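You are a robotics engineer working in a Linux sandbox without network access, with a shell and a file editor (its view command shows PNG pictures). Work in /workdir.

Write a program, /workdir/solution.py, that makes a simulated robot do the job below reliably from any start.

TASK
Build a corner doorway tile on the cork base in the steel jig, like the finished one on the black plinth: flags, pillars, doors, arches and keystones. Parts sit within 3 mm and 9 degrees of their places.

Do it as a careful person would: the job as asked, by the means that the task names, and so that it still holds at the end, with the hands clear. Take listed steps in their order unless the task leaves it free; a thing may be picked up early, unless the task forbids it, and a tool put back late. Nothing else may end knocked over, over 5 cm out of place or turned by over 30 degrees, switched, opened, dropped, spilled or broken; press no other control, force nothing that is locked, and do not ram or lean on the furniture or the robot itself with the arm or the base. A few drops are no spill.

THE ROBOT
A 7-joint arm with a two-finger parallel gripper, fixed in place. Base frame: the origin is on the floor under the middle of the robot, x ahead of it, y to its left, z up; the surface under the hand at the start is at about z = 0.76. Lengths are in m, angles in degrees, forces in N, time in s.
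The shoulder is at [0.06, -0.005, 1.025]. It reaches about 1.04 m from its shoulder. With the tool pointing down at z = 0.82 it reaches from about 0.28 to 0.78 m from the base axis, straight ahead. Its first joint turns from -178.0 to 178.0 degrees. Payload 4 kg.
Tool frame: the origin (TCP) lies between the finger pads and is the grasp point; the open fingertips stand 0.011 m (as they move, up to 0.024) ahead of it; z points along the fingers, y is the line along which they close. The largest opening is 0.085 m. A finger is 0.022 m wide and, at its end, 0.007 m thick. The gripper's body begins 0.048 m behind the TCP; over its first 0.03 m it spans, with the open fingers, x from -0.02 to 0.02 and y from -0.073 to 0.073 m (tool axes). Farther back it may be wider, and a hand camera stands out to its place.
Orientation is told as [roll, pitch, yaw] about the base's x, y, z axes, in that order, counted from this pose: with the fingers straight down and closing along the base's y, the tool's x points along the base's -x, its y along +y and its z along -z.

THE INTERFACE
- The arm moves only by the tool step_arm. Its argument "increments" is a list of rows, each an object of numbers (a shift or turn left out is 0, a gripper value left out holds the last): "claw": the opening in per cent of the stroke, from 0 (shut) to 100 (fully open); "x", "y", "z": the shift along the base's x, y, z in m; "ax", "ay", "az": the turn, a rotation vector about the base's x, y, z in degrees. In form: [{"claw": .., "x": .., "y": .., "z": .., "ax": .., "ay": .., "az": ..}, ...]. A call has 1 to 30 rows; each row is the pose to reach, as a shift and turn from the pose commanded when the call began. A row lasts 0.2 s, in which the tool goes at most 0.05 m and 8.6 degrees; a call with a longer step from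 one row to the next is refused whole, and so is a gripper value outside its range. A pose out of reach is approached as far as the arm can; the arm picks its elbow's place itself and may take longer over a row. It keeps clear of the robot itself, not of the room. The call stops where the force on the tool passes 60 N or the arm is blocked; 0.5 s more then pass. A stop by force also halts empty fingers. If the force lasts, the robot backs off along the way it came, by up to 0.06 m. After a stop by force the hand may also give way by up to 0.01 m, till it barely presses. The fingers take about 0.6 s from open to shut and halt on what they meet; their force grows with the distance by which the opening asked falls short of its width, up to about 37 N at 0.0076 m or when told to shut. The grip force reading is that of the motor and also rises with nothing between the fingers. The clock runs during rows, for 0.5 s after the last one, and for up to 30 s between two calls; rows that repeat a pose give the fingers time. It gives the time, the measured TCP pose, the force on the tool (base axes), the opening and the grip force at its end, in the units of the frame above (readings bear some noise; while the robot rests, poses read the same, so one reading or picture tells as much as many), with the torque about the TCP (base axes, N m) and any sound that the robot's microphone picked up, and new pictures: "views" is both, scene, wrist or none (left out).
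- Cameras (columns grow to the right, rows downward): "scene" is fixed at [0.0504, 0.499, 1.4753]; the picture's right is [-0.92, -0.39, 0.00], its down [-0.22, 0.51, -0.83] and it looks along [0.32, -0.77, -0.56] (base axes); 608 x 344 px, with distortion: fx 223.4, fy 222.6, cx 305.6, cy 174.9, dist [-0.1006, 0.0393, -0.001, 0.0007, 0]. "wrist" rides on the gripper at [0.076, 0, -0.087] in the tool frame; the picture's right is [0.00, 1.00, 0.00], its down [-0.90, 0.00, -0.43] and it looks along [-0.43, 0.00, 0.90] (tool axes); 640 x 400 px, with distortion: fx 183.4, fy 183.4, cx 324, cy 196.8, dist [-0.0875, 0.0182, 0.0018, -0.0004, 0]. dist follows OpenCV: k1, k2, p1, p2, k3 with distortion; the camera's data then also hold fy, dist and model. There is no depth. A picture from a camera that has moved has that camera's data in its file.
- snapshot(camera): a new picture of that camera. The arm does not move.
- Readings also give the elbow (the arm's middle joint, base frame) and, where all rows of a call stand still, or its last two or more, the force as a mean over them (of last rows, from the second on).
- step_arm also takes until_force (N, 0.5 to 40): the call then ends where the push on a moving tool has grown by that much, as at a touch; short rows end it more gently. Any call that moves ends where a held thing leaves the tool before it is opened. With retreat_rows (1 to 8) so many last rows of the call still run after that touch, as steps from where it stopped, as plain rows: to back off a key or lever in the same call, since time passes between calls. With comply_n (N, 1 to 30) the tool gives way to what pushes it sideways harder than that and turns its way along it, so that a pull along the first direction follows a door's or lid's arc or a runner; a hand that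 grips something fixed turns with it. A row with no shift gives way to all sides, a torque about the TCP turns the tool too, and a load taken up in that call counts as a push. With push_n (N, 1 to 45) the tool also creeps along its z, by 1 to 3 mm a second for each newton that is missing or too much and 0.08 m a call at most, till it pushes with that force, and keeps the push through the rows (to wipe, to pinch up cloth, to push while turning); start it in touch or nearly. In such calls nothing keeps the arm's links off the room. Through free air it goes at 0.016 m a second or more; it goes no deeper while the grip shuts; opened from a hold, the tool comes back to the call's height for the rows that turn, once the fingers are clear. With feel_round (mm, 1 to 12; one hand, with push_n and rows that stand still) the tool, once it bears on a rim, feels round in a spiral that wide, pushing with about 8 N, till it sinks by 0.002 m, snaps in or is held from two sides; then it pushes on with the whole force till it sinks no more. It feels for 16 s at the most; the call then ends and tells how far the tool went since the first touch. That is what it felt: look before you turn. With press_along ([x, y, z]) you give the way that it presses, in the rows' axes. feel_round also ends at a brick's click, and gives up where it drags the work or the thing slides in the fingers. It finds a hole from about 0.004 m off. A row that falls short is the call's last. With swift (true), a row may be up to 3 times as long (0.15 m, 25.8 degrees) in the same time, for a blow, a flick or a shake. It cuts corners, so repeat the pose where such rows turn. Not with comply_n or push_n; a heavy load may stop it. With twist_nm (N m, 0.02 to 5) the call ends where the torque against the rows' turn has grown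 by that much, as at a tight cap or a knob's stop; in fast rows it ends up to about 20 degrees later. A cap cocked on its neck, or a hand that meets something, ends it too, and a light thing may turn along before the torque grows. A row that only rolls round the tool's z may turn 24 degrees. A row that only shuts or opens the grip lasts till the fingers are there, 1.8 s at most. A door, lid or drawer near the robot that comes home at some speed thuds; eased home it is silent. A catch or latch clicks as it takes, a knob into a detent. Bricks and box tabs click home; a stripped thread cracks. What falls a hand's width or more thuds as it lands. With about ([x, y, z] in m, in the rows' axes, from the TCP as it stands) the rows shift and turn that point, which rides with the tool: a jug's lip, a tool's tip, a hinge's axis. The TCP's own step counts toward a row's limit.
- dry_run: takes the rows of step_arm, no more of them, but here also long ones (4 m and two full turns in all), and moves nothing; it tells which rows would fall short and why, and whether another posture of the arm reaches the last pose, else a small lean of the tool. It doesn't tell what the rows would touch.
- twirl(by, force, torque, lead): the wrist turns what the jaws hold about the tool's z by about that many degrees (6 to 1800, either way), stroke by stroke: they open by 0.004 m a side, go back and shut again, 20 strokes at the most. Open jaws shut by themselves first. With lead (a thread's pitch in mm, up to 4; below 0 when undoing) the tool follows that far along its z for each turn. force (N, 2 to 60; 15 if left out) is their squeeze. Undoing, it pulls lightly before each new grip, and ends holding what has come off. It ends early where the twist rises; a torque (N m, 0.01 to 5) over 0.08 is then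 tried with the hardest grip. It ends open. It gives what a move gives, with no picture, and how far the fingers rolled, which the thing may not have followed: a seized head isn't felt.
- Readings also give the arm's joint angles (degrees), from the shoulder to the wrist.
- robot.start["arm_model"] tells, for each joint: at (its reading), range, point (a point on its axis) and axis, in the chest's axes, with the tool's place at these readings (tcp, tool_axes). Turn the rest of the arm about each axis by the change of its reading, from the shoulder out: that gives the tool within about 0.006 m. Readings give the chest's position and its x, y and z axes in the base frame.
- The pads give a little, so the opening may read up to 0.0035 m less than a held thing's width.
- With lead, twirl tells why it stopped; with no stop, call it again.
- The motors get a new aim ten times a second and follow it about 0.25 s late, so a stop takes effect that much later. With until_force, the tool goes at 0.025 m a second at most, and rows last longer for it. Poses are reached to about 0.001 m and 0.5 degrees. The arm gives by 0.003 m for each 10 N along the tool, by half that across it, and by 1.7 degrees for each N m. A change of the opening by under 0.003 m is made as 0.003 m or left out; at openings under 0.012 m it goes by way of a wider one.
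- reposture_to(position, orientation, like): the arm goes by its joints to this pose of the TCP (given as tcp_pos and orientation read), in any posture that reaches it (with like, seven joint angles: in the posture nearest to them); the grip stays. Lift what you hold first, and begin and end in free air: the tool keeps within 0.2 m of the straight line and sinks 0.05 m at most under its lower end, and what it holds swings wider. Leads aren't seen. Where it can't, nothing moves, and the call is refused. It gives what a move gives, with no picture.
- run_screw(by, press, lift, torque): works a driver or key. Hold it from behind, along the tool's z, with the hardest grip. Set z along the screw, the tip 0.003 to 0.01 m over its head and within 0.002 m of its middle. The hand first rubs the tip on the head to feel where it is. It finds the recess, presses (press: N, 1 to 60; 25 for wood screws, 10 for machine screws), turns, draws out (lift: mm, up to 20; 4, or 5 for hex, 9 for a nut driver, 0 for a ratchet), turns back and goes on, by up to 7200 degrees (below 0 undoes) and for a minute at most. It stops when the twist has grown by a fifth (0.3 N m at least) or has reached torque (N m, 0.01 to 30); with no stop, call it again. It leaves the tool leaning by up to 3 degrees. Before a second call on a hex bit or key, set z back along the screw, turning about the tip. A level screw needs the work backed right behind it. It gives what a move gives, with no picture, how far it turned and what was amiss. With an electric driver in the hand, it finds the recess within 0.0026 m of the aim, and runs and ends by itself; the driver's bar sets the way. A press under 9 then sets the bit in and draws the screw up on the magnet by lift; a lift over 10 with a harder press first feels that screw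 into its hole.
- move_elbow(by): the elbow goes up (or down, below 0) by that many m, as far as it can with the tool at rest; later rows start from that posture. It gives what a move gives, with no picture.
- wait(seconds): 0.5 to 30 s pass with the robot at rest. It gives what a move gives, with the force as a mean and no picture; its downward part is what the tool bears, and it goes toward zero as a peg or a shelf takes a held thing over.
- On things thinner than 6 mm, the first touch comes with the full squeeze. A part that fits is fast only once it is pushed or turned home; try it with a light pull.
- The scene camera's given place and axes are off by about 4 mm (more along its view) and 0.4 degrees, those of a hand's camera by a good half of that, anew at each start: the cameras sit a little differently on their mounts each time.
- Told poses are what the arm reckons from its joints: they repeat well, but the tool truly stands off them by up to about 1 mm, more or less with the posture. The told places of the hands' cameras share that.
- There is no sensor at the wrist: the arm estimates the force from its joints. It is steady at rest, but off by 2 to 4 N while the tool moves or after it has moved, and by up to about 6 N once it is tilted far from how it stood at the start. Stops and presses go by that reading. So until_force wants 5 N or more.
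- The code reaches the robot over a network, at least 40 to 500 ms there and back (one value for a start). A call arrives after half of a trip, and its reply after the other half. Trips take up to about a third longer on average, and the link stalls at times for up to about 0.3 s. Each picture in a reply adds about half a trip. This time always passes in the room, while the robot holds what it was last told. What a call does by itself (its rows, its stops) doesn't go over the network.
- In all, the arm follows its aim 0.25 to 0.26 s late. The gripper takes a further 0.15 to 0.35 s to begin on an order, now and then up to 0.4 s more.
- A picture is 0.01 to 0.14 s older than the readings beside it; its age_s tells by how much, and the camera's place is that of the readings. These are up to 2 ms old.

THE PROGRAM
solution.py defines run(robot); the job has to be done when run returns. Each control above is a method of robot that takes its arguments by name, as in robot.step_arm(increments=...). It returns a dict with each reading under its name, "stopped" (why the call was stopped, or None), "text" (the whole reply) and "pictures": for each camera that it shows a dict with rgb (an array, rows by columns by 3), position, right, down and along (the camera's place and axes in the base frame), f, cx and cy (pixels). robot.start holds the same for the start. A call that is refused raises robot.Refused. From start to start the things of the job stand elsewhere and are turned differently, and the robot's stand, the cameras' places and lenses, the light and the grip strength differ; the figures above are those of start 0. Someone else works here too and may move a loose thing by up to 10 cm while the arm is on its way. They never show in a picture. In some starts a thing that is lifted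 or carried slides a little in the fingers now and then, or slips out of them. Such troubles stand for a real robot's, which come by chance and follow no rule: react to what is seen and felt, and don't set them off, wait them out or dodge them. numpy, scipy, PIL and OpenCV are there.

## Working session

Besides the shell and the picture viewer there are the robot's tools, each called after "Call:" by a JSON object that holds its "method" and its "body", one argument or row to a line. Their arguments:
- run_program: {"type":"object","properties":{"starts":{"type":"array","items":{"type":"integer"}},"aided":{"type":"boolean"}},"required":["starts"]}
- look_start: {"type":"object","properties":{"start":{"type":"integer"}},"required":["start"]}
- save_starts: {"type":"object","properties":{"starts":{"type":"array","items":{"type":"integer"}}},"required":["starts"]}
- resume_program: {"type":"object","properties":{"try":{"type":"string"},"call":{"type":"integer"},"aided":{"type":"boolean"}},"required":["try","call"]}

Start 0 reads:
time_s: 0.0
tcp_pos: [0.4769, -0.1336, 1.0839]
orientation: [0.0, 0.0, 0.1]
ft_force: [0.0, 0.0, 0.0]
torque: [0.0, 0.0, 0.0]
grip_width: 0.0851
gripper_force: 0.1
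joint angles: [1.6, 18.0, 28.0, 79.5, -8.3, 84.5, -153.9]
elbow: [0.1929, -0.0021, 1.424]
chest position: [0.0001, 0.0001, 1.0249]
chest axes: [[1.0, 0.0002, 0.0], [-0.0002, 1.0, 0.0], [0.0, 0.0, 1.0]]
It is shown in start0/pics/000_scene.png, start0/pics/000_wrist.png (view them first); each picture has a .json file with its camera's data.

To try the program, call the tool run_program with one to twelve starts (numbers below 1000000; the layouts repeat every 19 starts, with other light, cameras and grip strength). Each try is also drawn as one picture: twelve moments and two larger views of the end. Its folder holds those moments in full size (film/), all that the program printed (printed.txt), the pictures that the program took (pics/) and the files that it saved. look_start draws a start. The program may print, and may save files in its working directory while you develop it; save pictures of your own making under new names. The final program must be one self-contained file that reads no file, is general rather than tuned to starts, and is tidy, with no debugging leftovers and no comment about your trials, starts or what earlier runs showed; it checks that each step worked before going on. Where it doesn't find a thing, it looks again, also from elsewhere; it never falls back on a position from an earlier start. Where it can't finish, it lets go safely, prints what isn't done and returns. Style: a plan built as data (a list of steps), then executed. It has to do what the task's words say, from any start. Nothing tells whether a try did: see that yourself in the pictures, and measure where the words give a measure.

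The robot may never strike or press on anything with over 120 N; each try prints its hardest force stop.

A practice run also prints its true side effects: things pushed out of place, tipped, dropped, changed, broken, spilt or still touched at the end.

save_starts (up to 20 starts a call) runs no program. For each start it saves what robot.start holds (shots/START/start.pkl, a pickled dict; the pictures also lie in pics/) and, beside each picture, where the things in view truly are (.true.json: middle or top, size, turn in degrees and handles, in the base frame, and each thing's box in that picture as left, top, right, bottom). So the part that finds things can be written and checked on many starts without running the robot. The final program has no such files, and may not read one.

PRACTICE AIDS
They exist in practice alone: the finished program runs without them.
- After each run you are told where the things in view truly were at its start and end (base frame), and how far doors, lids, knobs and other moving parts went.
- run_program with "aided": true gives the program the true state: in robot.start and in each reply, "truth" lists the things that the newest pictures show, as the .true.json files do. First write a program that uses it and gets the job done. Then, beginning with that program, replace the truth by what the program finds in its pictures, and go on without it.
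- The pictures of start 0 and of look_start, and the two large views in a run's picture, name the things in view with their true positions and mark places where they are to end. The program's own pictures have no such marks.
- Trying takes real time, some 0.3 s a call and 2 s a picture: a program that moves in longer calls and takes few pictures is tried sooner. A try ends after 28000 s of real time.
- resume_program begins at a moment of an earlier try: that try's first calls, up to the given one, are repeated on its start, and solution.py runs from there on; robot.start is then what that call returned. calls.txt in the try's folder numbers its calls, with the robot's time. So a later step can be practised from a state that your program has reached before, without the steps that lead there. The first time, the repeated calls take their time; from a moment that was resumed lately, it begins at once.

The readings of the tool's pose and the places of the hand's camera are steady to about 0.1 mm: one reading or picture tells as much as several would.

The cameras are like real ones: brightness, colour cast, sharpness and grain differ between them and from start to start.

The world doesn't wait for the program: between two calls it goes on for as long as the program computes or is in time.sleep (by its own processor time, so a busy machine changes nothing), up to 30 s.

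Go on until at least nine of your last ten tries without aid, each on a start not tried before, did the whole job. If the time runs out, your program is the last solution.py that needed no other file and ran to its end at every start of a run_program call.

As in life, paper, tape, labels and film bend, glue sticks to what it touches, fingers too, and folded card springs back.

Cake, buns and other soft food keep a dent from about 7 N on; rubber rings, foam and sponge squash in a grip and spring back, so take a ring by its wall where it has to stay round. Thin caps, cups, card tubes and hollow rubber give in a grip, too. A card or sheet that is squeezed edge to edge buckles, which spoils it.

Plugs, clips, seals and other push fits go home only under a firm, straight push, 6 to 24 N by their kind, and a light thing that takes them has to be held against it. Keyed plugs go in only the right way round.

```bash
cd /workdir; ls -laR . | head -50; cat start0/pics/*.json; nproc; free -g; python3 -c "import cv2, scipy, numpy; print(cv2.__version__, scipy.__version__, numpy.__version__)"
```

```text
.:
total 16
drwxr-xr-x  4 agent agent 4096 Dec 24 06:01 .
drwxr-xr-x 22 root  root  4096 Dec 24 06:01 ..
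drwxr-xr-x  2 agent agent 4096 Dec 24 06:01 pics
drwxr-xr-x  3 agent agent 4096 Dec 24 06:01 start0

./pics:
total 8
drwxr-xr-x 2 agent agent 4096 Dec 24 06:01 .
drwxr-xr-x 4 agent agent 4096 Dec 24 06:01 ..

./start0:
total 12
drwxr-xr-x 3 agent agent 4096 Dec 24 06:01 .
drwxr-xr-x 4 agent agent 4096 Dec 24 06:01 ..
drwxr-xr-x 2 agent agent 4096 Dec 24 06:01 pics

./start0/pics:
total 684
drwxr-xr-x 2 agent agent   4096 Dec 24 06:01 .
drwxr-xr-x 3 agent agent   4096 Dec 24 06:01 ..
-rw-r--r-- 1 agent agent    275 Jan  1  1970 000_scene.json
-rw-r--r-- 1 agent agent 296270 Jan  1  1970 000_scene.png
-rw-r--r-- 1 agent agent    274 Jan  1  1970 000_wrist.json
-rw-r--r-- 1 agent agent 382412 Jan  1  1970 000_wrist.png
{"position": [0.0504, 0.499, 1.4753], "right": [-0.9207, -0.3903, 0.0], "down": [-0.2172, 0.5123, -0.8309], "along": [0.3243, -0.765, -0.5564], "f": 223.4, "cx": 305.6, "cy": 174.9, "fy": 222.6, "dist": [-0.1006, 0.0393, -0.001, 0.0007, 0], "model": "radial", "age_s": 0.037}{"position": [0.401, -0.1341, 1.1707], "right": [-0.0017, 1.0, -0.0002], "down": [0.9023, 0.0017, 0.4311], "along": [0.4311, 0.0006, -0.9023], "f": 183.4, "cx": 324.0, "cy": 196.8, "fy": 183.4, "dist": [-0.0875, 0.0182, 0.0018, -0.0004, 0], "model": "radial", "age_s": 0.03}2
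               total        used        free      shared  buff/cache   available
Mem:               3           0           3           0           0           3
Swap:              0           0           0
4.12.0 1.16.1 2.3.5
```

View /workdir/start0/pics/000_scene.png

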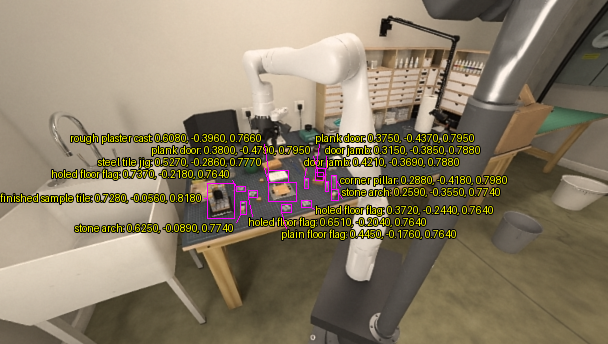

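View /workdir/start0/pics/000_wrist.png

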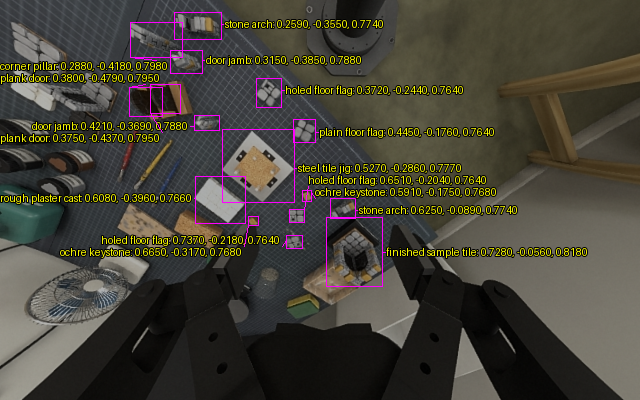

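Call:
{"method": "save_starts", "body": {
  "starts": [0,1,2,3,4,5,6,7,8,9,10,11,12,13,14,15,16,17,18]
}}

```text
shots/0: start.pkl, pics/000_scene.true.json, pics/000_wrist.true.json
shots/1: start.pkl, pics/000_scene.true.json, pics/000_wrist.true.json
shots/2: start.pkl, pics/000_scene.true.json, pics/000_wrist.true.json
shots/3: start.pkl, pics/000_scene.true.json, pics/000_wrist.true.json
shots/4: start.pkl, pics/000_scene.true.json, pics/000_wrist.true.json
shots/5: start.pkl, pics/000_scene.true.json, pics/000_wrist.true.json
shots/6: start.pkl, pics/000_scene.true.json, pics/000_wrist.true.json
shots/7: start.pkl, pics/000_scene.true.json, pics/000_wrist.true.json
shots/8: start.pkl, pics/000_scene.true.json, pics/000_wrist.true.json
shots/9: start.pkl, pics/000_scene.true.json, pics/000_wrist.true.json
shots/10: start.pkl, pics/000_scene.true.json, pics/000_wrist.true.json
shots/11: start.pkl, pics/000_scene.true.json, pics/000_wrist.true.json
shots/12: start.pkl, pics/000_scene.true.json, pics/000_wrist.true.json
shots/13: start.pkl, pics/000_scene.true.json, pics/000_wrist.true.json
shots/14: start.pkl, pics/000_scene.true.json, pics/000_wrist.true.json
shots/15: start.pkl, pics/000_scene.true.json, pics/000_wrist.true.json
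shots/16: start.pkl, pics/000_scene.true.json, pics/000_wrist.true.json
shots/17: start.pkl, pics/000_scene.true.json, pics/000_wrist.true.json
shots/18: start.pkl, pics/000_scene.true.json, pics/000_wrist.true.json
```

```bash
cd /workdir; ls -R shots | head -30; cat shots/0/pics/*wrist*.true.json
```

```text
shots:
0
1
10
11
12
13
14
15
16
17
18
2
3
4
5
6
7
8
9

shots/0:
pics
start.pkl

shots/0/pics:
000_scene.json
000_scene.png
000_scene.true.json
000_wrist.json
{"time_s": 0.0, "things": [{"name": "holed floor flag", "centre": [0.737, -0.218, 0.764], "size": [0.037, 0.037, 0.009], "yaw": -71.0, "tilt": 0, "foot_top_z": [0.76, 0.769], "box": [286, 235, 302, 248]}, {"name": "holed floor flag", "centre": [0.372, -0.244, 0.764], "size": [0.037, 0.037, 0.009], "yaw": 50.0, "tilt": 0, "foot_top_z": [0.76, 0.769], "box": [256, 78, 281, 107]}, {"name": "holed floor flag", "centre": [0.651, -0.204, 0.764], "size": [0.037, 0.037, 0.009], "yaw": -179.0, "tilt": 0, "foot_top_z": [0.76, 0.769], "box": [289, 209, 304, 222]}, {"name": "plain floor flag", "centre": [0.445, -0.176, 0.764], "size": [0.037, 0.037, 0.009], "yaw": -29.0, "tilt": 0, "foot_top_z": [0.76, 0.769], "box": [293, 119, 315, 142]}, {"name": "corner pillar", "centre": [0.288, -0.418, 0.798], "size": [0.019, 0.019, 0.076], "yaw": 59.0, "tilt": 0, "foot_top_z": [0.76, 0.836], "box": [130, 22, 182, 57]}, {"name": "door jamb", "centre": [0.421, -0.369, 0.788], "size": [0.019, 0.019, 0.056], "yaw": -46.0, "tilt": 0, "foot_top_z": [0.76, 0.816], "box": [194, 115, 219, 130]}, {"name": "door jamb", "centre": [0.315, -0.385, 0.788], "size": [0.019, 0.019, 0.056], "yaw": 18.0, "tilt": 0, "foot_top_z": [0.76, 0.816], "box": [170, 50, 202, 73]}, {"name": "plank door", "centre": [0.38, -0.479, 0.795], "size": [0.044, 0.006, 0.06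], "yaw": -174.0, "tilt": 0, "foot_top_z": [0.765, 0.825], "box": [129, 87, 162, 116]}, {"name": "plank door", "centre": [0.375, -0.437, 0.795], "size": [0.044, 0.006, 0.06], "yaw": -174.0, "tilt": 0, "foot_top_z": [0.765, 0.825], "box": [150, 84, 180, 113]}, {"name": "stone arch", "centre": [0.625, -0.089, 0.774], "size": [0.06, 0.019, 0.028], "yaw": 121.0, "tilt": 0, "foot_top_z": [0.76, 0.788], "box": [330, 198, 355, 218]}, {"name": "stone arch", "centre": [0.259, -0.355, 0.774], "size": [0.06, 0.019, 0.028], "yaw": 82.0, "tilt": 0, "foot_top_z": [0.76, 0.788], "box": [174, 12, 221, 39]}, {"name": "ochre keystone", "centre": [0.591, -0.175, 0.768], "size": [0.018, 0.021, 0.017], "yaw": -66.0, "tilt": 0, "foot_top_z": [0.76, 0.777], "box": [302, 190, 311, 201]}, {"name": "ochre keystone", "centre": [0.665, -0.317, 0.768], "size": [0.018, 0.021, 0.017], "yaw": -60.0, "tilt": 0, "foot_top_z": [0.76, 0.777], "box": [248, 216, 258, 225]}, {"name": "steel tile jig", "centre": [0.527, -0.286, 0.777], "size": [0.12, 0.12, 0.033], "yaw": -135.0, "tilt": 0, "foot_top_z": [0.76, 0.793], "box": [222, 129, 294, 202]}, {"name": "finished sample tile", "centre": [0.728, -0.056, 0.818], "size": [0.104, 0.104, 0.115], "yaw": -135.0, "tilt": 0, "foot_top_z": [0.76, 0.875], "box": [326, 217, 382, 286]}, {"name": "rough plaster cast", "centre": [0.608, -0.396, 0.766], "size": [0.102, 0.076, 0.013], "yaw": -135.0, "tilt": 0, "foot_top_z": [0.76, 0.773], "box": [195, 176, 245, 223]}]}
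```

```bash
cd /workdir; python3 -c "
import pickle
s=pickle.load(open('shots/0/start.pkl','rb'))
for k,v in s.items():
    if k=='pictures':
        for c,p in v.items(): print(c,{a:(b if a!='rgb' else b.shape) for a,b in p.items()})
    else: print(k,v)
import json
for i in range(19):
    s=pickle.load(open(f'shots/{i}/start.pkl','rb'))
    p=s['pictures']['wrist']
    print('---',i,s['tcp_pos'],s['orientation'],p['f'],p['cx'],p['cy'],p['rgb'].shape, s['pictures']['scene']['position'])
    t=json.load(open(f'shots/{i}/pics/000_wrist.true.json'))['things']
    t2=json.load(open(f'shots/{i}/pics/000_scene.true.json'))['things']
    print(len(t),len(t2))
    for x in t:
        if x['name'] in ('steel tile jig','finished sample tile','plank door'): print('   ',x['name'],x['centre'],x['yaw'],x['size'])
"
python3 -c "
import cv2
im=cv2.imread('/workdir/shots/0/pics/000_wrist.png')
cv2.imwrite('/tmp/a.png',cv2.resize(im[0:320,100:420],None,fx=4,fy=4,interpolation=cv2.INTER_CUBIC))
"
```

```text
stopped None
text time_s: 0.0
tcp_pos: [0.4769, -0.1336, 1.0839]
orientation: [0.0, 0.0, 0.1]
ft_force: [0.0, 0.0, 0.0]
torque: [0.0, 0.0, 0.0]
grip_width: 0.0851
gripper_force: 0.1
joint angles: [1.6, 18.0, 28.0, 79.5, -8.3, 84.5, -153.9]
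elbow: [0.1929, -0.0021, 1.424]
chest position: [0.0001, 0.0001, 1.0249]
chest axes: [[1.0, 0.0002, 0.0], [-0.0002, 1.0, 0.0], [0.0, 0.0, 1.0]]
time_s 0.0
tcp_pos [0.4769, -0.1336, 1.0839]
orientation [0.0, 0.0, 0.1]
ft_force [0.0, 0.0, 0.0]
torque [0.0, 0.0, 0.0]
grip_width 0.0851
gripper_force 0.1
joint angles [1.6, 18.0, 28.0, 79.5, -8.3, 84.5, -153.9]
elbow [0.1929, -0.0021, 1.424]
chest position [0.0001, 0.0001, 1.0249]
chest axes [[1.0, 0.0002, 0.0], [-0.0002, 1.0, 0.0], [0.0, 0.0, 1.0]]
scene {'position': array([0.0504, 0.499 , 1.4753]), 'right': array([-0.9207, -0.3903,  0.    ]), 'down': array([-0.2172,  0.5123, -0.8309]), 'along': array([ 0.3243, -0.765 , -0.5564]), 'f': 223.4, 'cx': 305.6, 'cy': 174.9, 'fy': 222.6, 'dist': array([-0.1006,  0.0393, -0.001 ,  0.0007,  0.    ]), 'model': 'radial', 'age_s': 0.037, 'rgb': (344, 608, 3)}
wrist {'position': array([ 0.401 , -0.1341,  1.1707]), 'right': array([-1.7e-03,  1.0e+00, -2.0e-04]), 'down': array([0.9023, 0.0017, 0.4311]), 'along': array([ 4.311e-01,  6.000e-04, -9.023e-01]), 'f': 183.4, 'cx': 324.0, 'cy': 196.8, 'fy': 183.4, 'dist': array([-0.0875,  0.0182,  0.0018, -0.0004,  0.    ]), 'model': 'radial', 'age_s': 0.03, 'rgb': (400, 640, 3)}
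arm_model {'at': [1.65, 17.95, 28.02, 79.51, -8.34, 84.55, -153.93], 'range': [[-175.0, 175.0], [-126.0, 126.0], [-175.0, 175.0], [2.0, 145.0], [-175.0, 175.0], [-117.0, 117.0], [-175.0, 175.0]], 'point': [[0.06, 0.0, -0.1284], [0.0602, -0.0054, 0.0], [0.1252, -0.0099, 0.2001], [0.1927, -0.0023, 0.3994], [0.3818, -0.0876, 0.3788], [0.4767, -0.1336, 0.3688], [0.4769, -0.1336, 0.2013]], 'axis': [[0.0, 0.0, 1.0], [-0.0287, 0.9996, 0.0], [-0.3081, -0.0089, -0.9513], [0.4214, 0.8953, -0.1448], [-0.8948, 0.4364, 0.0943], [0.4383, 0.8988, -0.0004], [-0.0005, 0.0006, 1.0]], 'slides': [False, False, False, False, False, False, False], 'tcp': [0.4769, -0.1337, 0.0593], 'tool_axes': [[-1.0, -0.0012, -0.0005], [-0.0012, 1.0, -0.0006], [0.0005, -0.0006, -1.0]]}
--- 0 [0.4769, -0.1336, 1.0839] [0.0, 0.0, 0.1] 183.4 324.0 196.8 (400, 640, 3) [0.0504 0.499  1.4753]
16 16
    plank door [0.38, -0.479, 0.795] -174.0 [0.044, 0.006, 0.06]
    plank door [0.375, -0.437, 0.795] -174.0 [0.044, 0.006, 0.06]
    steel tile jig [0.527, -0.286, 0.777] -135.0 [0.12, 0.12, 0.033]
    finished sample tile [0.728, -0.056, 0.818] -135.0 [0.104, 0.104, 0.115]
--- 1 [0.4455, 0.1139, 1.0372] [0.0, 0.0, 0.0] 183.4 324.0 196.8 (400, 640, 3) [0.051  0.6494 1.3156]
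14 14
    plank door [0.378, -0.427, 0.795] -137.0 [0.044, 0.006, 0.06]
    plank door [0.349, -0.397, 0.795] -137.0 [0.044, 0.006, 0.06]
    finished sample tile [0.728, -0.056, 0.818] -135.0 [0.104, 0.104, 0.115]
--- 2 [0.2714, -0.3386, 1.002] [0.0, 0.0, 0.0] 183.4 324.0 196.8 (400, 640, 3) [ 0.2199 -0.6496  1.3148]
16 16
    plank door [-0.104, -0.505, 0.795] 172.0 [0.044, 0.006, 0.06]
    plank door [-0.098, -0.464, 0.795] 172.0 [0.044, 0.006, 0.06]
    finished sample tile [0.425, -0.505, 0.818] 180.0 [0.104, 0.104, 0.115]
    steel tile jig [0.12, -0.525, 0.777] 180.0 [0.12, 0.12, 0.033]
--- 3 [0.4765, 0.1652, 1.051] [0.0, 0.0, 0.0] 183.4 324.0 196.8 (400, 640, 3) [ 0.2207 -0.6493  1.3152]
14 14
    plank door [0.228, -0.477, 0.795] -155.0 [0.044, 0.006, 0.06]
    plank door [0.21, -0.439, 0.795] -155.0 [0.044, 0.006, 0.06]
    finished sample tile [0.622, -0.092, 0.818] -135.0 [0.104, 0.104, 0.115]
--- 4 [0.2443, -0.4029, 1.0801] [0.0, 0.0, 0.0] 183.4 324.0 196.8 (400, 640, 3) [ 0.3997 -0.4995  1.4749]
16 16
    plank door [0.348, -0.452, 0.795] -110.0 [0.044, 0.006, 0.06]
    plank door [0.309, -0.437, 0.795] -110.0 [0.044, 0.006, 0.06]
    steel tile jig [0.491, -0.322, 0.777] -135.0 [0.12, 0.12, 0.033]
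--- 5 [-0.0951, -0.4499, 1.033] [-0.1, -0.1, -0.1] 183.4 324.0 196.8 (400, 640, 3) [ 0.2204 -0.6493  1.475 ]
16 16
    plank door [0.046, -0.51, 0.795] 144.0 [0.044, 0.006, 0.06]
    plank door [0.071, -0.477, 0.795] 144.0 [0.044, 0.006, 0.06]
--- 6 [0.0656, -0.3701, 1.0893] [0.0, 0.0, 0.1] 183.4 324.0 196.8 (400, 640, 3) [ 0.0502 -0.6495  1.4748]
16 16
    plank door [0.043, -0.55, 0.795] 170.0 [0.044, 0.006, 0.06]
    plank door [0.05, -0.509, 0.795] 170.0 [0.044, 0.006, 0.06]
    steel tile jig [0.27, -0.525, 0.777] -180.0 [0.12, 0.12, 0.033]
--- 7 [0.0817, -0.4359, 1.0833] [0.1, -0.1, 0.0] 183.4 324.0 196.8 (400, 640, 3) [ 0.22   -0.6496  1.4748]
16 16
    plank door [-0.027, -0.509, 0.795] 155.0 [0.044, 0.006, 0.06]
    plank door [-0.009, -0.471, 0.795] 155.0 [0.044, 0.006, 0.06]
    steel tile jig [0.22, -0.525, 0.777] -180.0 [0.12, 0.12, 0.033]
--- 8 [0.1091, -0.4465, 1.007] [0.0, 0.0, 0.0] 183.4 324.0 196.8 (400, 640, 3) [0.3997 0.499  1.4753]
16 16
    plank door [0.339, -0.364, 0.795] -119.0 [0.044, 0.006, 0.06]
    plank door [0.302, -0.343, 0.795] -119.0 [0.044, 0.006, 0.06]
--- 9 [0.4709, -0.2711, 1.0591] [0.0, 0.0, 0.0] 183.4 324.0 196.8 (400, 640, 3) [ 0.0501 -0.6494  1.4749]
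14 14
    plank door [-0.02, -0.569, 0.795] 176.0 [0.044, 0.006, 0.06]
    plank door [-0.016, -0.528, 0.795] 176.0 [0.044, 0.006, 0.06]
    finished sample tile [0.525, -0.555, 0.818] -180.0 [0.104, 0.104, 0.115]
--- 10 [0.1716, -0.4263, 1.0587] [0.0, 0.0, 0.0] 183.4 324.0 196.8 (400, 640, 3) [ 0.0501 -0.6493  1.315 ]
16 16
    plank door [0.012, -0.57, 0.795] -179.0 [0.044, 0.006, 0.06]
    plank door [0.011, -0.528, 0.795] -179.0 [0.044, 0.006, 0.06]
    steel tile jig [0.22, -0.525, 0.777] -180.0 [0.12, 0.12, 0.033]
--- 11 [0.3546, -0.2856, 1.1005] [0.0, 0.0, 0.0] 183.4 324.0 196.8 (400, 640, 3) [ 0.2199 -0.6494  1.4749]
15 15
    plank door [0.39, -0.543, 0.795] -162.0 [0.044, 0.006, 0.06]
    plank door [0.377, -0.503, 0.795] -162.0 [0.044, 0.006, 0.06]
    steel tile jig [0.527, -0.357, 0.777] -135.0 [0.12, 0.12, 0.033]
--- 12 [0.5241, -0.144, 1.0347] [0.0, 0.0, 0.1] 183.4 324.0 196.8 (400, 640, 3) [ 0.2199 -0.6492  1.4751]
16 16
    plank door [0.262, -0.411, 0.795] -147.0 [0.044, 0.006, 0.06]
    plank door [0.239, -0.376, 0.795] -147.0 [0.044, 0.006, 0.06]
    finished sample tile [0.622, -0.021, 0.818] -135.0 [0.104, 0.104, 0.115]
    steel tile jig [0.421, -0.251, 0.777] -135.0 [0.12, 0.12, 0.033]
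--- 13 [0.1635, -0.3384, 1.0969] [0.0, 0.1, -0.1] 183.4 324.0 196.8 (400, 640, 3) [ 0.3994 -0.5003  1.4749]
14 14
    plank door [0.073, -0.632, 0.795] -169.0 [0.044, 0.006, 0.06]
    plank door [0.065, -0.59, 0.795] -169.0 [0.044, 0.006, 0.06]
--- 14 [0.0137, -0.3753, 1.0818] [0.2, 0.0, 0.3] 183.4 324.0 196.8 (400, 640, 3) [ 0.3996 -0.6495  1.4749]
16 16
    plank door [-0.044, -0.543, 0.795] -159.0 [0.044, 0.006, 0.06]
    plank door [-0.058, -0.504, 0.795] -159.0 [0.044, 0.006, 0.06]
    steel tile jig [0.22, -0.525, 0.777] 180.0 [0.12, 0.12, 0.033]
--- 15 [0.4475, 0.1048, 1.1064] [-0.1, -0.1, 0.1] 183.4 324.0 196.8 (400, 640, 3) [0.051  0.4995 1.4756]
13 13
    plank door [0.329, -0.511, 0.795] -116.0 [0.044, 0.006, 0.06]
    plank door [0.291, -0.492, 0.795] -116.0 [0.044, 0.006, 0.06]
--- 16 [0.3125, -0.3533, 1.0181] [0.1, 0.0, 0.0] 183.4 324.0 196.8 (400, 640, 3) [ 0.0501 -0.6499  1.4747]
15 15
    plank door [-0.058, -0.581, 0.795] -170.0 [0.044, 0.006, 0.06]
    plank door [-0.065, -0.54, 0.795] -170.0 [0.044, 0.006, 0.06]
    steel tile jig [0.22, -0.575, 0.777] 180.0 [0.12, 0.12, 0.033]
    finished sample tile [0.525, -0.555, 0.818] 180.0 [0.104, 0.104, 0.115]
--- 17 [0.1604, -0.4434, 1.0499] [0.0, 0.0, 0.0] 183.4 324.0 196.8 (400, 640, 3) [0.4007 0.649  1.4756]
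16 16
    plank door [0.074, -0.489, 0.795] -176.0 [0.044, 0.006, 0.06]
    plank door [0.071, -0.447, 0.795] -176.0 [0.044, 0.006, 0.06]
    steel tile jig [0.27, -0.475, 0.777] 180.0 [0.12, 0.12, 0.033]
--- 18 [0.2646, -0.3767, 1.033] [0.0, -0.1, 0.0] 183.4 324.0 196.8 (400, 640, 3) [0.05   0.499  1.3153]
16 16
    plank door [0.314, -0.272, 0.795] -127.0 [0.044, 0.006, 0.06]
    plank door [0.28, -0.246, 0.795] -127.0 [0.044, 0.006, 0.06]
```

View /tmp/a.png

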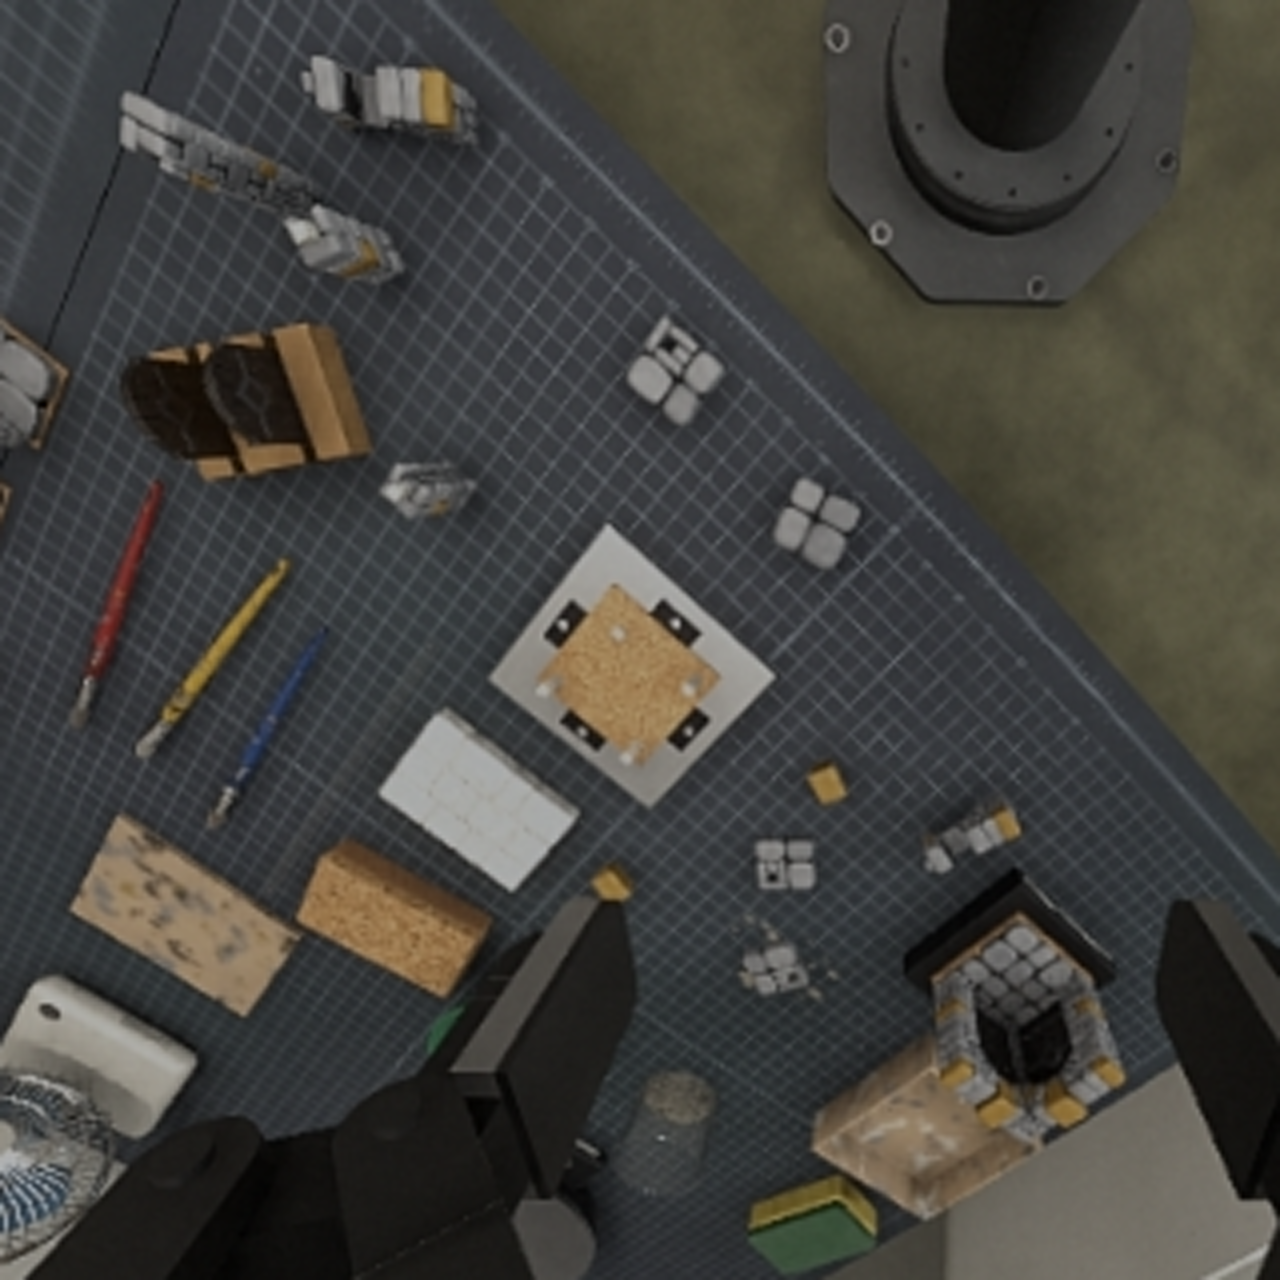

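Call:
{"method": "look_start", "body": {
  "start": 2
}}

```text
time_s: 0.0
tcp_pos: [0.2714, -0.3386, 1.002]
orientation: [0.0, 0.0, 0.0]
ft_force: [0.0, 0.0, 0.0]
torque: [0.0, 0.0, 0.0]
grip_width: 0.0851
gripper_force: 0.2
joint angles: [-55.2, 14.9, 3.8, 97.5, -1.0, 67.6, -120.7]
elbow: [0.1169, -0.0919, 1.4311]
chest position: [-0.0001, 0.0, 1.0249]
chest axes: [[1.0, -0.0004, 0.0], [0.0004, 1.0, 0.0], [0.0, 0.0, 1.0]]
pictures: runs/002_start2/pics/000_scene.png, runs/002_start2/pics/000_wrist.png
```

```bash
cd /workdir; python3 -c "
import json
for i in range(19):
    t={}
    a=json.load(open(f'shots/{i}/pics/000_wrist.true.json'))['things']+json.load(open(f'shots/{i}/pics/000_scene.true.json'))['things']
    for x in a: t[(x['name'],tuple(x['centre']))]=x
    print('---',i,len(t))
    print('; '.join(f\"{k[0].split()[0][:5]}{k[0].split()[-1][:4]} {k[1][0]:.3f} {k[1][1]:.3f} {k[1][2]:.3f} {x['yaw']:.0f}\" for k,x in t.items()))
    print(set(kk for x in a for kk in x))
" | head -40
```

```text
--- 0 16
holedflag 0.737 -0.218 0.764 -71; holedflag 0.372 -0.244 0.764 50; holedflag 0.651 -0.204 0.764 -179; plainflag 0.445 -0.176 0.764 -29; cornepill 0.288 -0.418 0.798 59; doorjamb 0.421 -0.369 0.788 -46; doorjamb 0.315 -0.385 0.788 18; plankdoor 0.380 -0.479 0.795 -174; plankdoor 0.375 -0.437 0.795 -174; stonearch 0.625 -0.089 0.774 121; stonearch 0.259 -0.355 0.774 82; ochrekeys 0.591 -0.175 0.768 -66; ochrekeys 0.665 -0.317 0.768 -60; steeljig 0.527 -0.286 0.777 -135; finistile 0.728 -0.056 0.818 -135; roughcast 0.608 -0.396 0.766 -135
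{'yaw', 'foot_top_z', 'name', 'tilt', 'centre', 'box', 'size'}
--- 1 14
holedflag 0.534 -0.145 0.764 -102; holedflag 0.419 -0.240 0.764 -73; holedflag 0.676 -0.164 0.764 103; plainflag 0.580 -0.022 0.764 -27; cornepill 0.470 -0.165 0.798 75; doorjamb 0.294 -0.296 0.788 -108; doorjamb 0.309 -0.528 0.788 -168; plankdoor 0.378 -0.427 0.795 -137; plankdoor 0.349 -0.397 0.795 -137; stonearch 0.439 -0.362 0.774 77; stonearch 0.219 -0.414 0.774 62; ochrekeys 0.574 -0.095 0.768 -175; ochrekeys 0.356 -0.293 0.768 81; finistile 0.728 -0.056 0.818 -135
{'yaw', 'foot_top_z', 'name', 'tilt', 'centre', 'box', 'size'}
--- 2 16
holedflag 0.356 -0.612 0.764 57; holedflag 0.206 -0.648 0.764 -4; holedflag 0.294 -0.479 0.764 -90; plainflag 0.132 -0.408 0.764 -107; cornepill -0.186 -0.417 0.798 -101; doorjamb 0.013 -0.539 0.788 -44; doorjamb 0.224 -0.527 0.788 -150; plankdoor -0.104 -0.505 0.795 172; plankdoor -0.098 -0.464 0.795 172; stonearch 0.001 -0.398 0.774 -46; stonearch 0.068 -0.392 0.774 116; ochrekeys 0.215 -0.588 0.768 110; ochrekeys 0.298 -0.552 0.768 -63; finistile 0.425 -0.505 0.818 180; steeljig 0.120 -0.525 0.777 180; roughcast 0.100 -0.660 0.766 180
{'yaw', 'foot_top_z', 'name', 'tilt', 'centre', 'box', 'size'}
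--- 3 14
holedflag 0.556 -0.180 0.764 38; holedflag 0.464 -0.203 0.764 -60; holedflag 0.299 -0.276 0.764 -88; plainflag 0.606 -0.252 0.764 -3; cornepill 0.405 -0.160 0.798 176; doorjamb 0.147 -0.410 0.788 -73; doorjamb 0.225 -0.288 0.788 -95; plankdoor 0.228 -0.477 0.795 -155; plankdoor 0.210 -0.439 0.795 -155; stonearch 0.503 -0.083 0.774 19; stonearch 0.322 -0.399 0.774 -126; ochrekeys 0.231 -0.366 0.768 165; ochrekeys 0.649 -0.209 0.768 130; finistile 0.622 -0.092 0.818 -135
{'yaw', 'foot_top_z', 'name', 'tilt', 'centre', 'box', 'size'}
--- 4 16
holedflag 0.723 -0.259 0.764 5; holedflag 0.644 -0.203 0.764 178; holedflag 0.572 -0.167 0.764 -5; plainflag 0.577 -0.081 0.764 -119; cornepill 0.499 -0.150 0.798 147; doorjamb 0.315 -0.291 0.788 86; doorjamb 0.284 -0.527 0.788 -62; plankdoor 0.348 -0.452 0.795 -110; plankdoor 0.309 -0.437 0.795 -110; stonearch 0.215 -0.499 0.774 146; stonearch 0.245 -0.381 0.774 -91; ochrekeys 0.386 -0.205 0.768 -109; ochrekeys 0.642 -0.359 0.768 33; slotthold 0.328 -0.445 0.769 -110; singltile 0.322 -0.640 0.789 -135; steeljig 0.491 -0.322 0.777 -135
{'yaw', 'foot_top_z', 'name', 'tilt', 'centre', 'box', 'size'}
--- 5 16
holedflag 0.457 -0.651 0.764 -7; holedflag 0.361 -0.643 0.764 -161; holedflag 0.382 -0.435 0.764 -99; plainflag 0.424 -0.560 0.764 -107; cornepill 0.010 -0.405 0.798 -155; doorjamb -0.101 -0.361 0.788 -178; doorjamb 0.122 -0.375 0.788 -70; plankdoor 0.046 -0.510 0.795 144; plankdoor 0.071 -0.477 0.795 144; stonearch 0.231 -0.401 0.774 163; stonearch 0.070 -0.378 0.774 -102; ochrekeys 0.160 -0.414 0.768 76; ochrekeys 0.478 -0.592 0.768 -136; slotthold 0.058 -0.494 0.769 144; singltile -0.075 -0.630 0.789 180; greytile -0.160 -0.630 0.764 -175
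{'yaw', 'foot_top_z', 'name', 'tilt', 'centre', 'box', 'size'}
--- 6 16
holedflag 0.428 -0.386 0.764 -133; holedflag 0.215 -0.401 0.764 -167; holedflag 0.280 -0.391 0.764 -123; plainflag 0.360 -0.408 0.764 -6; cornepill 0.429 -0.562 0.798 61; doorjamb -0.087 -0.406 0.788 163; doorjamb 0.358 -0.498 0.788 129; plankdoor 0.043 -0.550 0.795 170; plankdoor 0.050 -0.509 0.795 170; stonearch 0.089 -0.437 0.774 -20; stonearch 0.105 -0.389 0.774 -177; ochrekeys 0.491 -0.504 0.768 172; ochrekeys 0.366 -0.351 0.768 57; slotthold 0.047 -0.529 0.769 170; steeljig 0.270 -0.525 0.777 -180; singltile -0.075 -0.630 0.789 -180
{'yaw', 'foot_top_z', 'name', 'tilt', 'centre', 'box', 'size'}
--- 7 16
holedflag 0.330 -0.447 0.764 -155; holedflag 0.328 -0.615 0.764 -3; holedflag 0.264 -0.406 0.764 -124; plainflag 0.403 -0.546 0.764 152; cornepill -0.046 -0.590 0.798 131; doorjamb 0.404 -0.402 0.788 106; doorjamb 0.202 -0.408 0.788 -152; plankdoor -0.027 -0.509 0.795 155; plankdoor -0.009 -0.471 0.795 155; stonearch 0.082 -0.443 0.774 -85; stonearch 0.073 -0.522 0.774 -138; ochrekeys 0.135 -0.425 0.768 171; ochrekeys 0.447 -0.656 0.768 -156; slotthold -0.018 -0.490 0.769 155; steeljig 0.220 -0.525 0.777 -180; roughcast 0.200 -0.660 0.766 -180
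{'yaw', 'foot_top_z', 'name', 'tilt', 'centre', 'box', 'size'}
--- 8 16
holedflag 0.611 -0.221 0.764 152; holedflag 0.377 -0.452 0.764 -14; holedflag 0.671 -0.302 0.764 -146; plainflag 0.520 -0.114 0.764 92; cornepill 0.218 -0.440 0.798 53; doorjamb 0.409 -0.196 0.788 136; doorjamb 0.190 -0.396 0.788 42; plankdoor 0.339 -0.364 0.795 -119; plankdoor 0.302 -0.343 0.795 -119; stonearch 0.316 -0.481 0.774 165; stonearch 0.344 -0.233 0.774 -2; ochrekeys 0.545 -0.201 0.768 14; ochrekeys 0.409 -0.390 0.768 -164; slotthold 0.320 -0.354 0.769 -119; singltile 0.322 -0.640 0.789 -135; greytile 0.262 -0.700 0.764 -130
{'yaw', 'foot_top_z', 'name', 'tilt', 'centre', 'box', 'size'}
--- 9 14
holedflag 0.322 -0.534 0.764 78; holedflag 0.322 -0.455 0.764 -52; holedflag 0.405 -0.497 0.764 -166; plainflag 0.433 -0.700 0.764 142; cornepill -0.132 -0.501 0.798 -55; doorjamb 0.395 -0.615 0.788 -80; doorjamb 0.123 -0.492 0.788 148; plankdoor -0.020 -0.569 0.795 176; plankdoor -0.016 -0.528 0.795 176; stonearch 0.155 -0.423 0.774 42; stonearch 0.037 -0.452 0.774 -126; ochrekeys 0.219 -0.467 0.768 168; ochrekeys 0.317 -0.612 0.768 50; finistile 0.525 -0.555 0.818 -180
{'yaw', 'foot_top_z', 'name', 'tilt', 'centre', 'box', 'size'}
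--- 10 16
holedflag 0.098 -0.504 0.764 -135; holedflag 0.414 -0.403 0.764 -76; holedflag 0.330 -0.640 0.764 -153; plainflag 0.156 -0.410 0.764 174; cornepill 0.285 -0.405 0.798 137; doorjamb -0.043 -0.476 0.788 66; doorjamb 0.341 -0.465 0.788 -38; plankdoor 0.012 -0.570 0.795 -179; plankdoor 0.011 -0.528 0.795 -179; stonearch 0.395 -0.477 0.774 75; stonearch -0.153 -0.431 0.774 92; ochrekeys 0.164 -0.360 0.768 -176; ochrekeys 0.210 -0.366 0.768 -59; steeljig 0.220 -0.525 0.777 -180; slotthold 0.012 -0.549 0.769 -179; roughcast 0.200 -0.660 0.766 -180
{'yaw', 'foot_top_z', 'name', 'tilt', 'centre', 'box', 'size'}
--- 11 15
holedflag 0.481 -0.187 0.764 14; holedflag 0.421 -0.282 0.764 116; holedflag 0.646 -0.299 0.764 0; plainflag 0.754 -0.248 0.764 33; cornepill 0.720 -0.305 0.798 -113; doorjamb 0.384 -0.412 0.788 -25; doorjamb 0.280 -0.450 0.788 -139; plankdoor 0.390 -0.543 0.795 -162; plankdoor 0.377 -0.503 0.795 -162; stonearch 0.256 -0.630 0.774 122; stonearch 0.218 -0.500 0.774 -94; ochrekeys 0.323 -0.387 0.768 41; ochrekeys 0.443 -0.224 0.768 146; steeljig 0.527 -0.357 0.777 -135; slotthold 0.383 -0.523 0.769 -162
{'yaw', 'foot_top_z', 'name', 'tilt', 'centre', 'box', 'size'}
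--- 12 16
holedflag 0.215 -0.271 0.764 155; holedflag 0.306 -0.188 0.764 -94; holedflag 0.428 -0.081 0.764 -9; plainflag 0.546 -0.229 0.764 -3; cornepill 0.271 -0.252 0.798 149; doorjamb 0.200 -0.463 0.788 -70; doorjamb 0.397 -0.143 0.788 75; plankdoor 0.262 -0.411 0.795 -147; plankdoor 0.239 -0.376 0.795 -147; stonearch 0.322 -0.345 0.774 170; stonearch 0.474 -0.029 0.774 137; ochrekeys 0.548 -0.120 0.768 -64; ochrekeys 0.630 -0.170 0.768 -41; finistile 0.622 -0.021 0.818 -135; steeljig 0.421 -0.251 0.777 -135; roughcast 0.502 -0.361 0.766 -135
{'yaw', 'foot_top_z', 'name', 'tilt', 'centre', 'box', 'size'}
--- 13 14Exception ignored on flushing sys.stdout:
BrokenPipeError: [Errno 32] Broken pipe
```

View /workdir/runs/002_start2/pics/000_wrist.png

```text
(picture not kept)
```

```bash
cd /workdir; python3 -c "
import cv2,numpy as np
ims=[cv2.imread(f'shots/{i}/pics/000_wrist.png') for i in range(1,13)]
cv2.imwrite('/tmp/a.png',np.vstack([np.hstack(ims[i*3:i*3+3]) for i in range(4)]))
"
```

```text
(no output)
```

View /tmp/a.png

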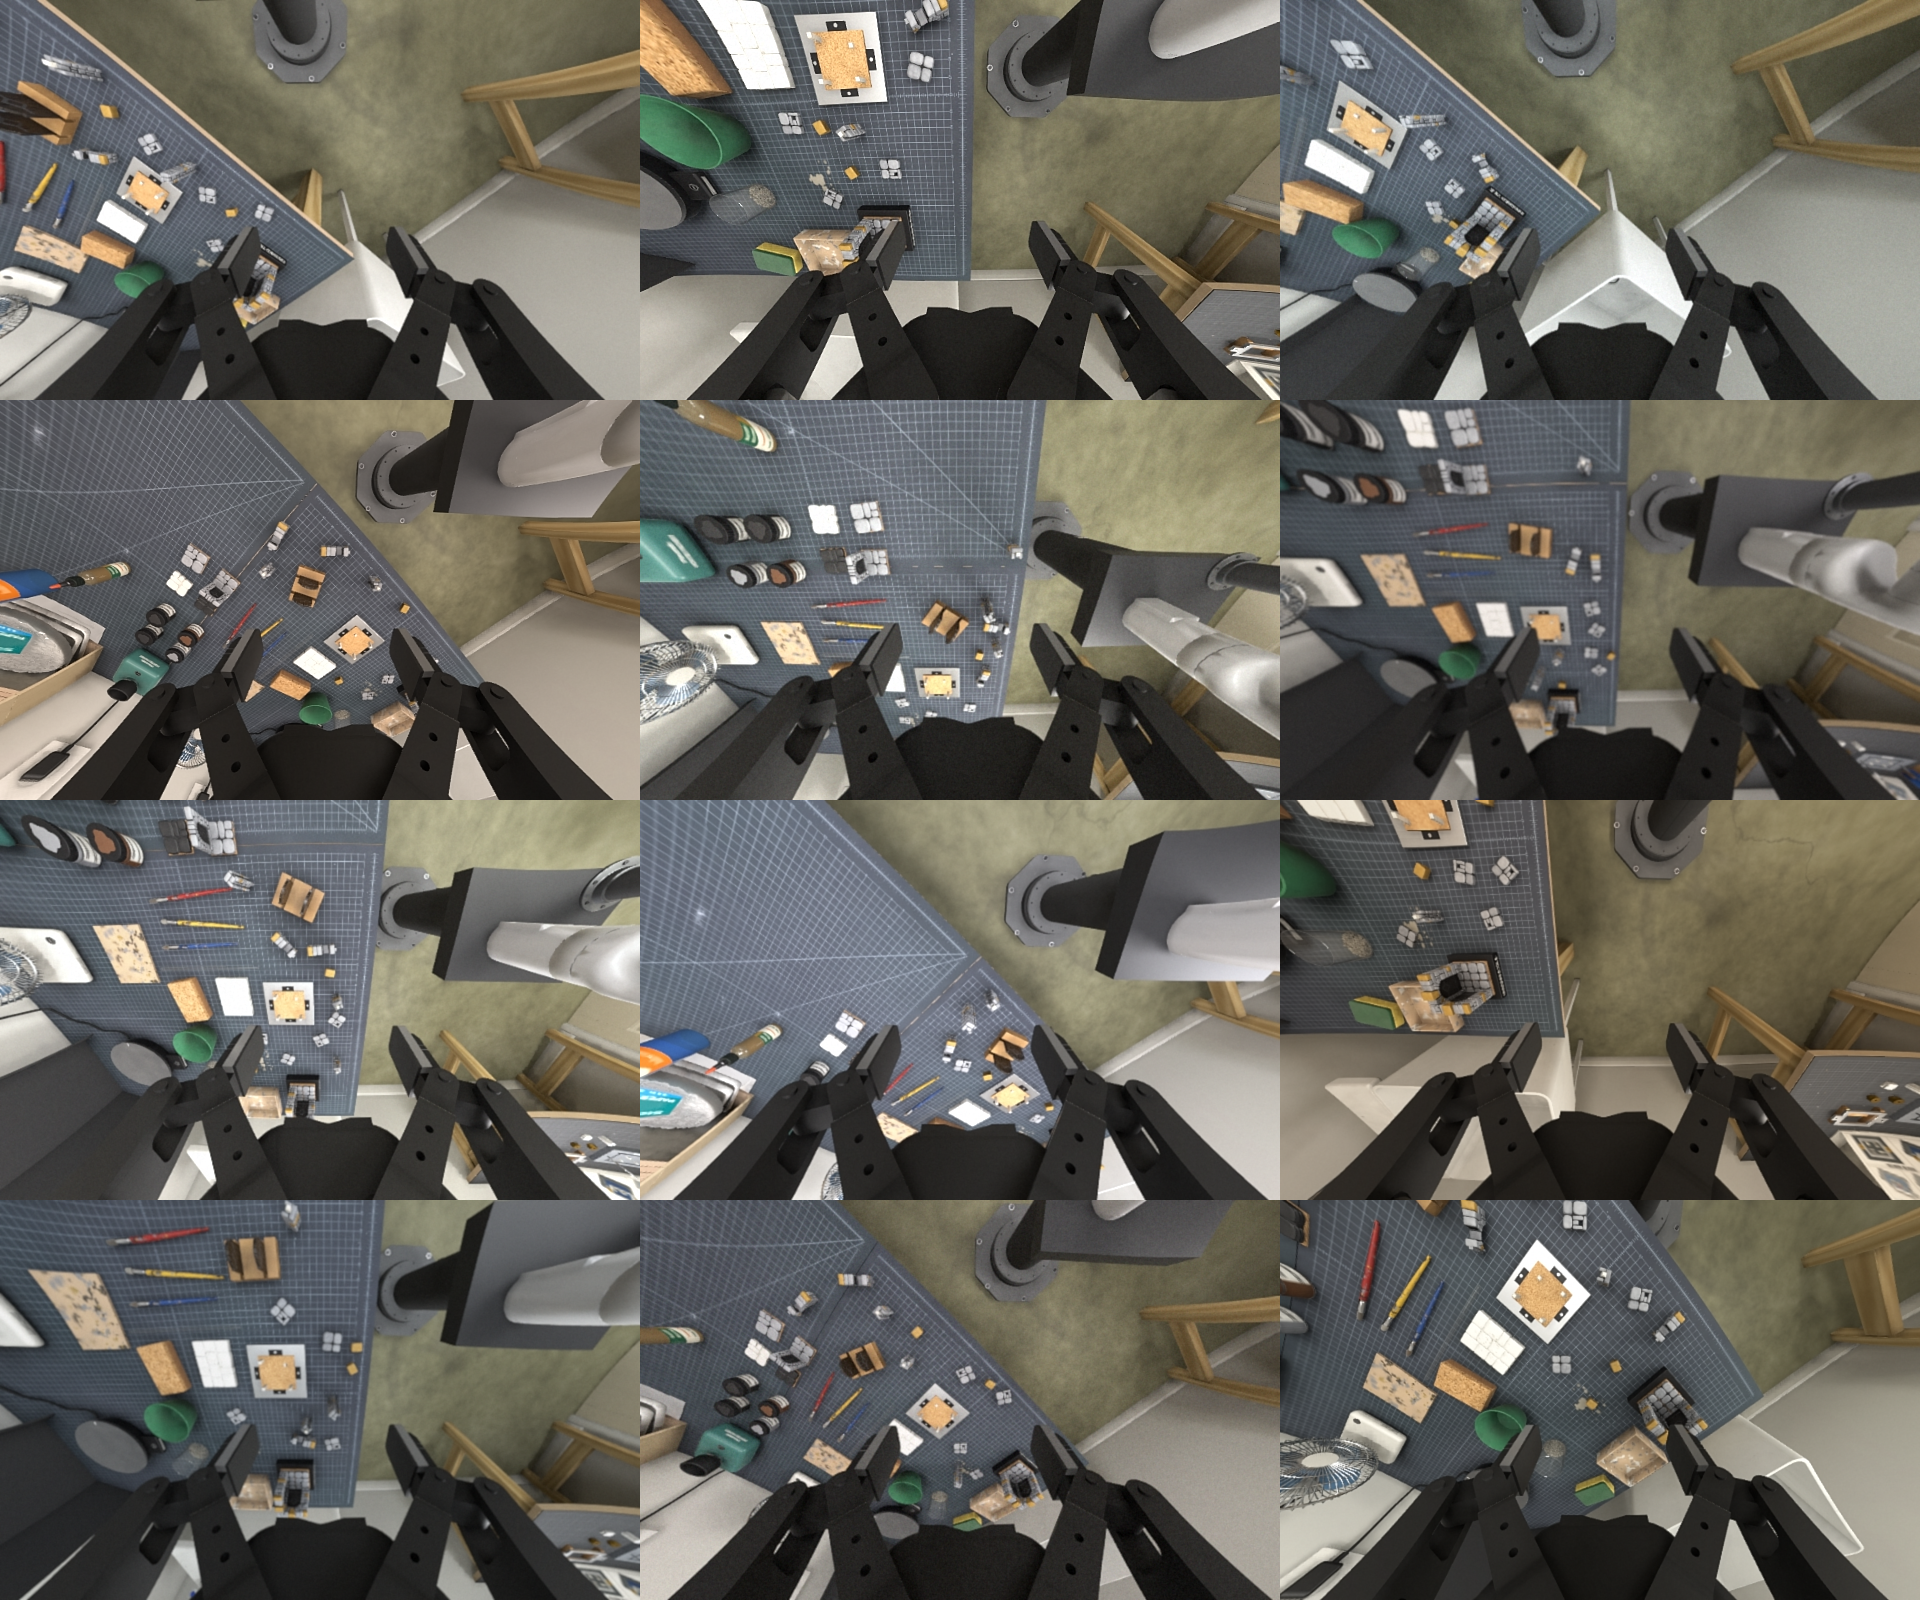

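```bash
mkdir -p /workdir/dev; cd /workdir; cat > dev/base.py <<'EOF'
import numpy as np, cv2, pickle, math, time
from scipy.spatial.transform import Rotation as Rot

DOWN = np.diag([-1.0, 1.0, -1.0])

def rz(deg):
    return Rot.from_euler('z', deg, degrees=True).as_matrix()

def tool_R(rpy):
    return Rot.from_euler('xyz', rpy, degrees=True).as_matrix() @ DOWN

def wrap(a, period=360.0):
    return (a + period / 2) % period - period / 2

class Arm:
    def __init__(s, robot):
        s.r = robot; s.last = robot.start; s.log = []
        s.p = np.array(s.last['tcp_pos'], float); s.R = tool_R(s.last['orientation'])
        s.yaw = s.last['orientation'][2]; s.tilt = 0.0
        az = math.degrees(math.atan2(s.p[1], s.p[0] - 0.06))
        s.yaw = az + 180 + wrap(s.yaw - az - 180)
    def pose(s, yaw, tilt):
        return rz(yaw) @ DOWN @ Rot.from_euler('y', -tilt, degrees=True).as_matrix()
    def go(s, p, yaw=None, tilt=0.0, claw=None, step=0.04, **kw):
        p = np.array(p, float)
        az = math.degrees(math.atan2(p[1], p[0] - 0.06))
        yaw = s.yaw if yaw is None else az + 180 + wrap(yaw - az - 180)
        n = int(max(1, math.ceil(np.linalg.norm(p - s.p) / step), math.ceil(math.hypot(yaw - s.yaw, tilt - s.tilt) / 8.0)))
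        way = [(s.p + (p - s.p) * k / n, s.pose(s.yaw + (yaw - s.yaw) * k / n, s.tilt + (tilt - s.tilt) * k / n)) for k in range(1, n + 1)]
        while way:
            part, way = way[:18], way[18:]
            rows = []
            for q, R in part:
                d = q - s.p; a = Rot.from_matrix(R @ s.R.T).as_rotvec(degrees=True)
                row = dict(x=d[0], y=d[1], z=d[2], ax=a[0], ay=a[1], az=a[2])
                if claw is not None: row['claw'] = claw
                rows.append({k: float(v) for k, v in row.items()})
            s.last = s.r.step_arm(increments=rows, **kw)
            s.p, s.R = part[-1]
            if s.last['stopped']:
                print('stopped', s.last['stopped'], s.last['tcp_pos'])
                s.p = np.array(s.last['tcp_pos']); s.R = tool_R(s.last['orientation'])
                break
        s.yaw, s.tilt = yaw, tilt
        return s.last
    def snap(s, tag=''):
        r = s.r.snapshot(camera='wrist')
        s.log.append(dict(tag=tag, pic=r['pictures']['wrist'], truth=r.get('truth'), last={k: v for k, v in s.last.items() if k not in ('pictures',)}))
        return r
    def look(s, target, yaw, tilt, dist, up=15.0, tag=''):
        R = s.pose(yaw, tilt)
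        a = math.radians(-25.5 + up)
        tcp = np.array(target) - R @ (np.array([0.076, 0, -0.087]) + dist * np.array([math.sin(a), 0, math.cos(a)]))
        return tcp
    def save(s, name='log.pkl'):
        pickle.dump(s.log, open(name, 'wb'))
EOF
cat > dev/ex1.py <<'EOF'
def run(robot):
    a = Arm(robot)
    print(robot.start.keys()); print(robot.start.get('truth'))
    S = np.array([0.622, -0.021, 0.83])
    a.go([0.55, -0.05, 1.0], 90)
    for yaw, tilt, dist in [(45,0,.17),(45,30,.13),(45,45,.11),(90,0,.17),(90,35,.12),(135,0,.17),(135,35,.12),(180,20,.14),(225,0,.17),(225,30,.13),(270,30,.13),(315,0,.17),(315,35,.12),(350,40,.12)]:
        t = a.look(S, yaw, tilt, dist, up=22 if tilt == 0 else 20)
        t[2] = max(t[2], 0.91)
        a.go([a.p[0], a.p[1], max(a.p[2], 0.94)], None, a.tilt)
        a.go([t[0], t[1], max(t[2], 0.94)], yaw, tilt)
        r = a.go(t, yaw, tilt)
        print(yaw, tilt, t.round(3), r['tcp_pos'], r['orientation'], r['joint angles'])
        a.snap(f'sample {yaw} {tilt}')
    print(r['text'])
    a.save()
EOF
cat dev/base.py dev/ex1.py > solution.py
```

```text
(no output)
```

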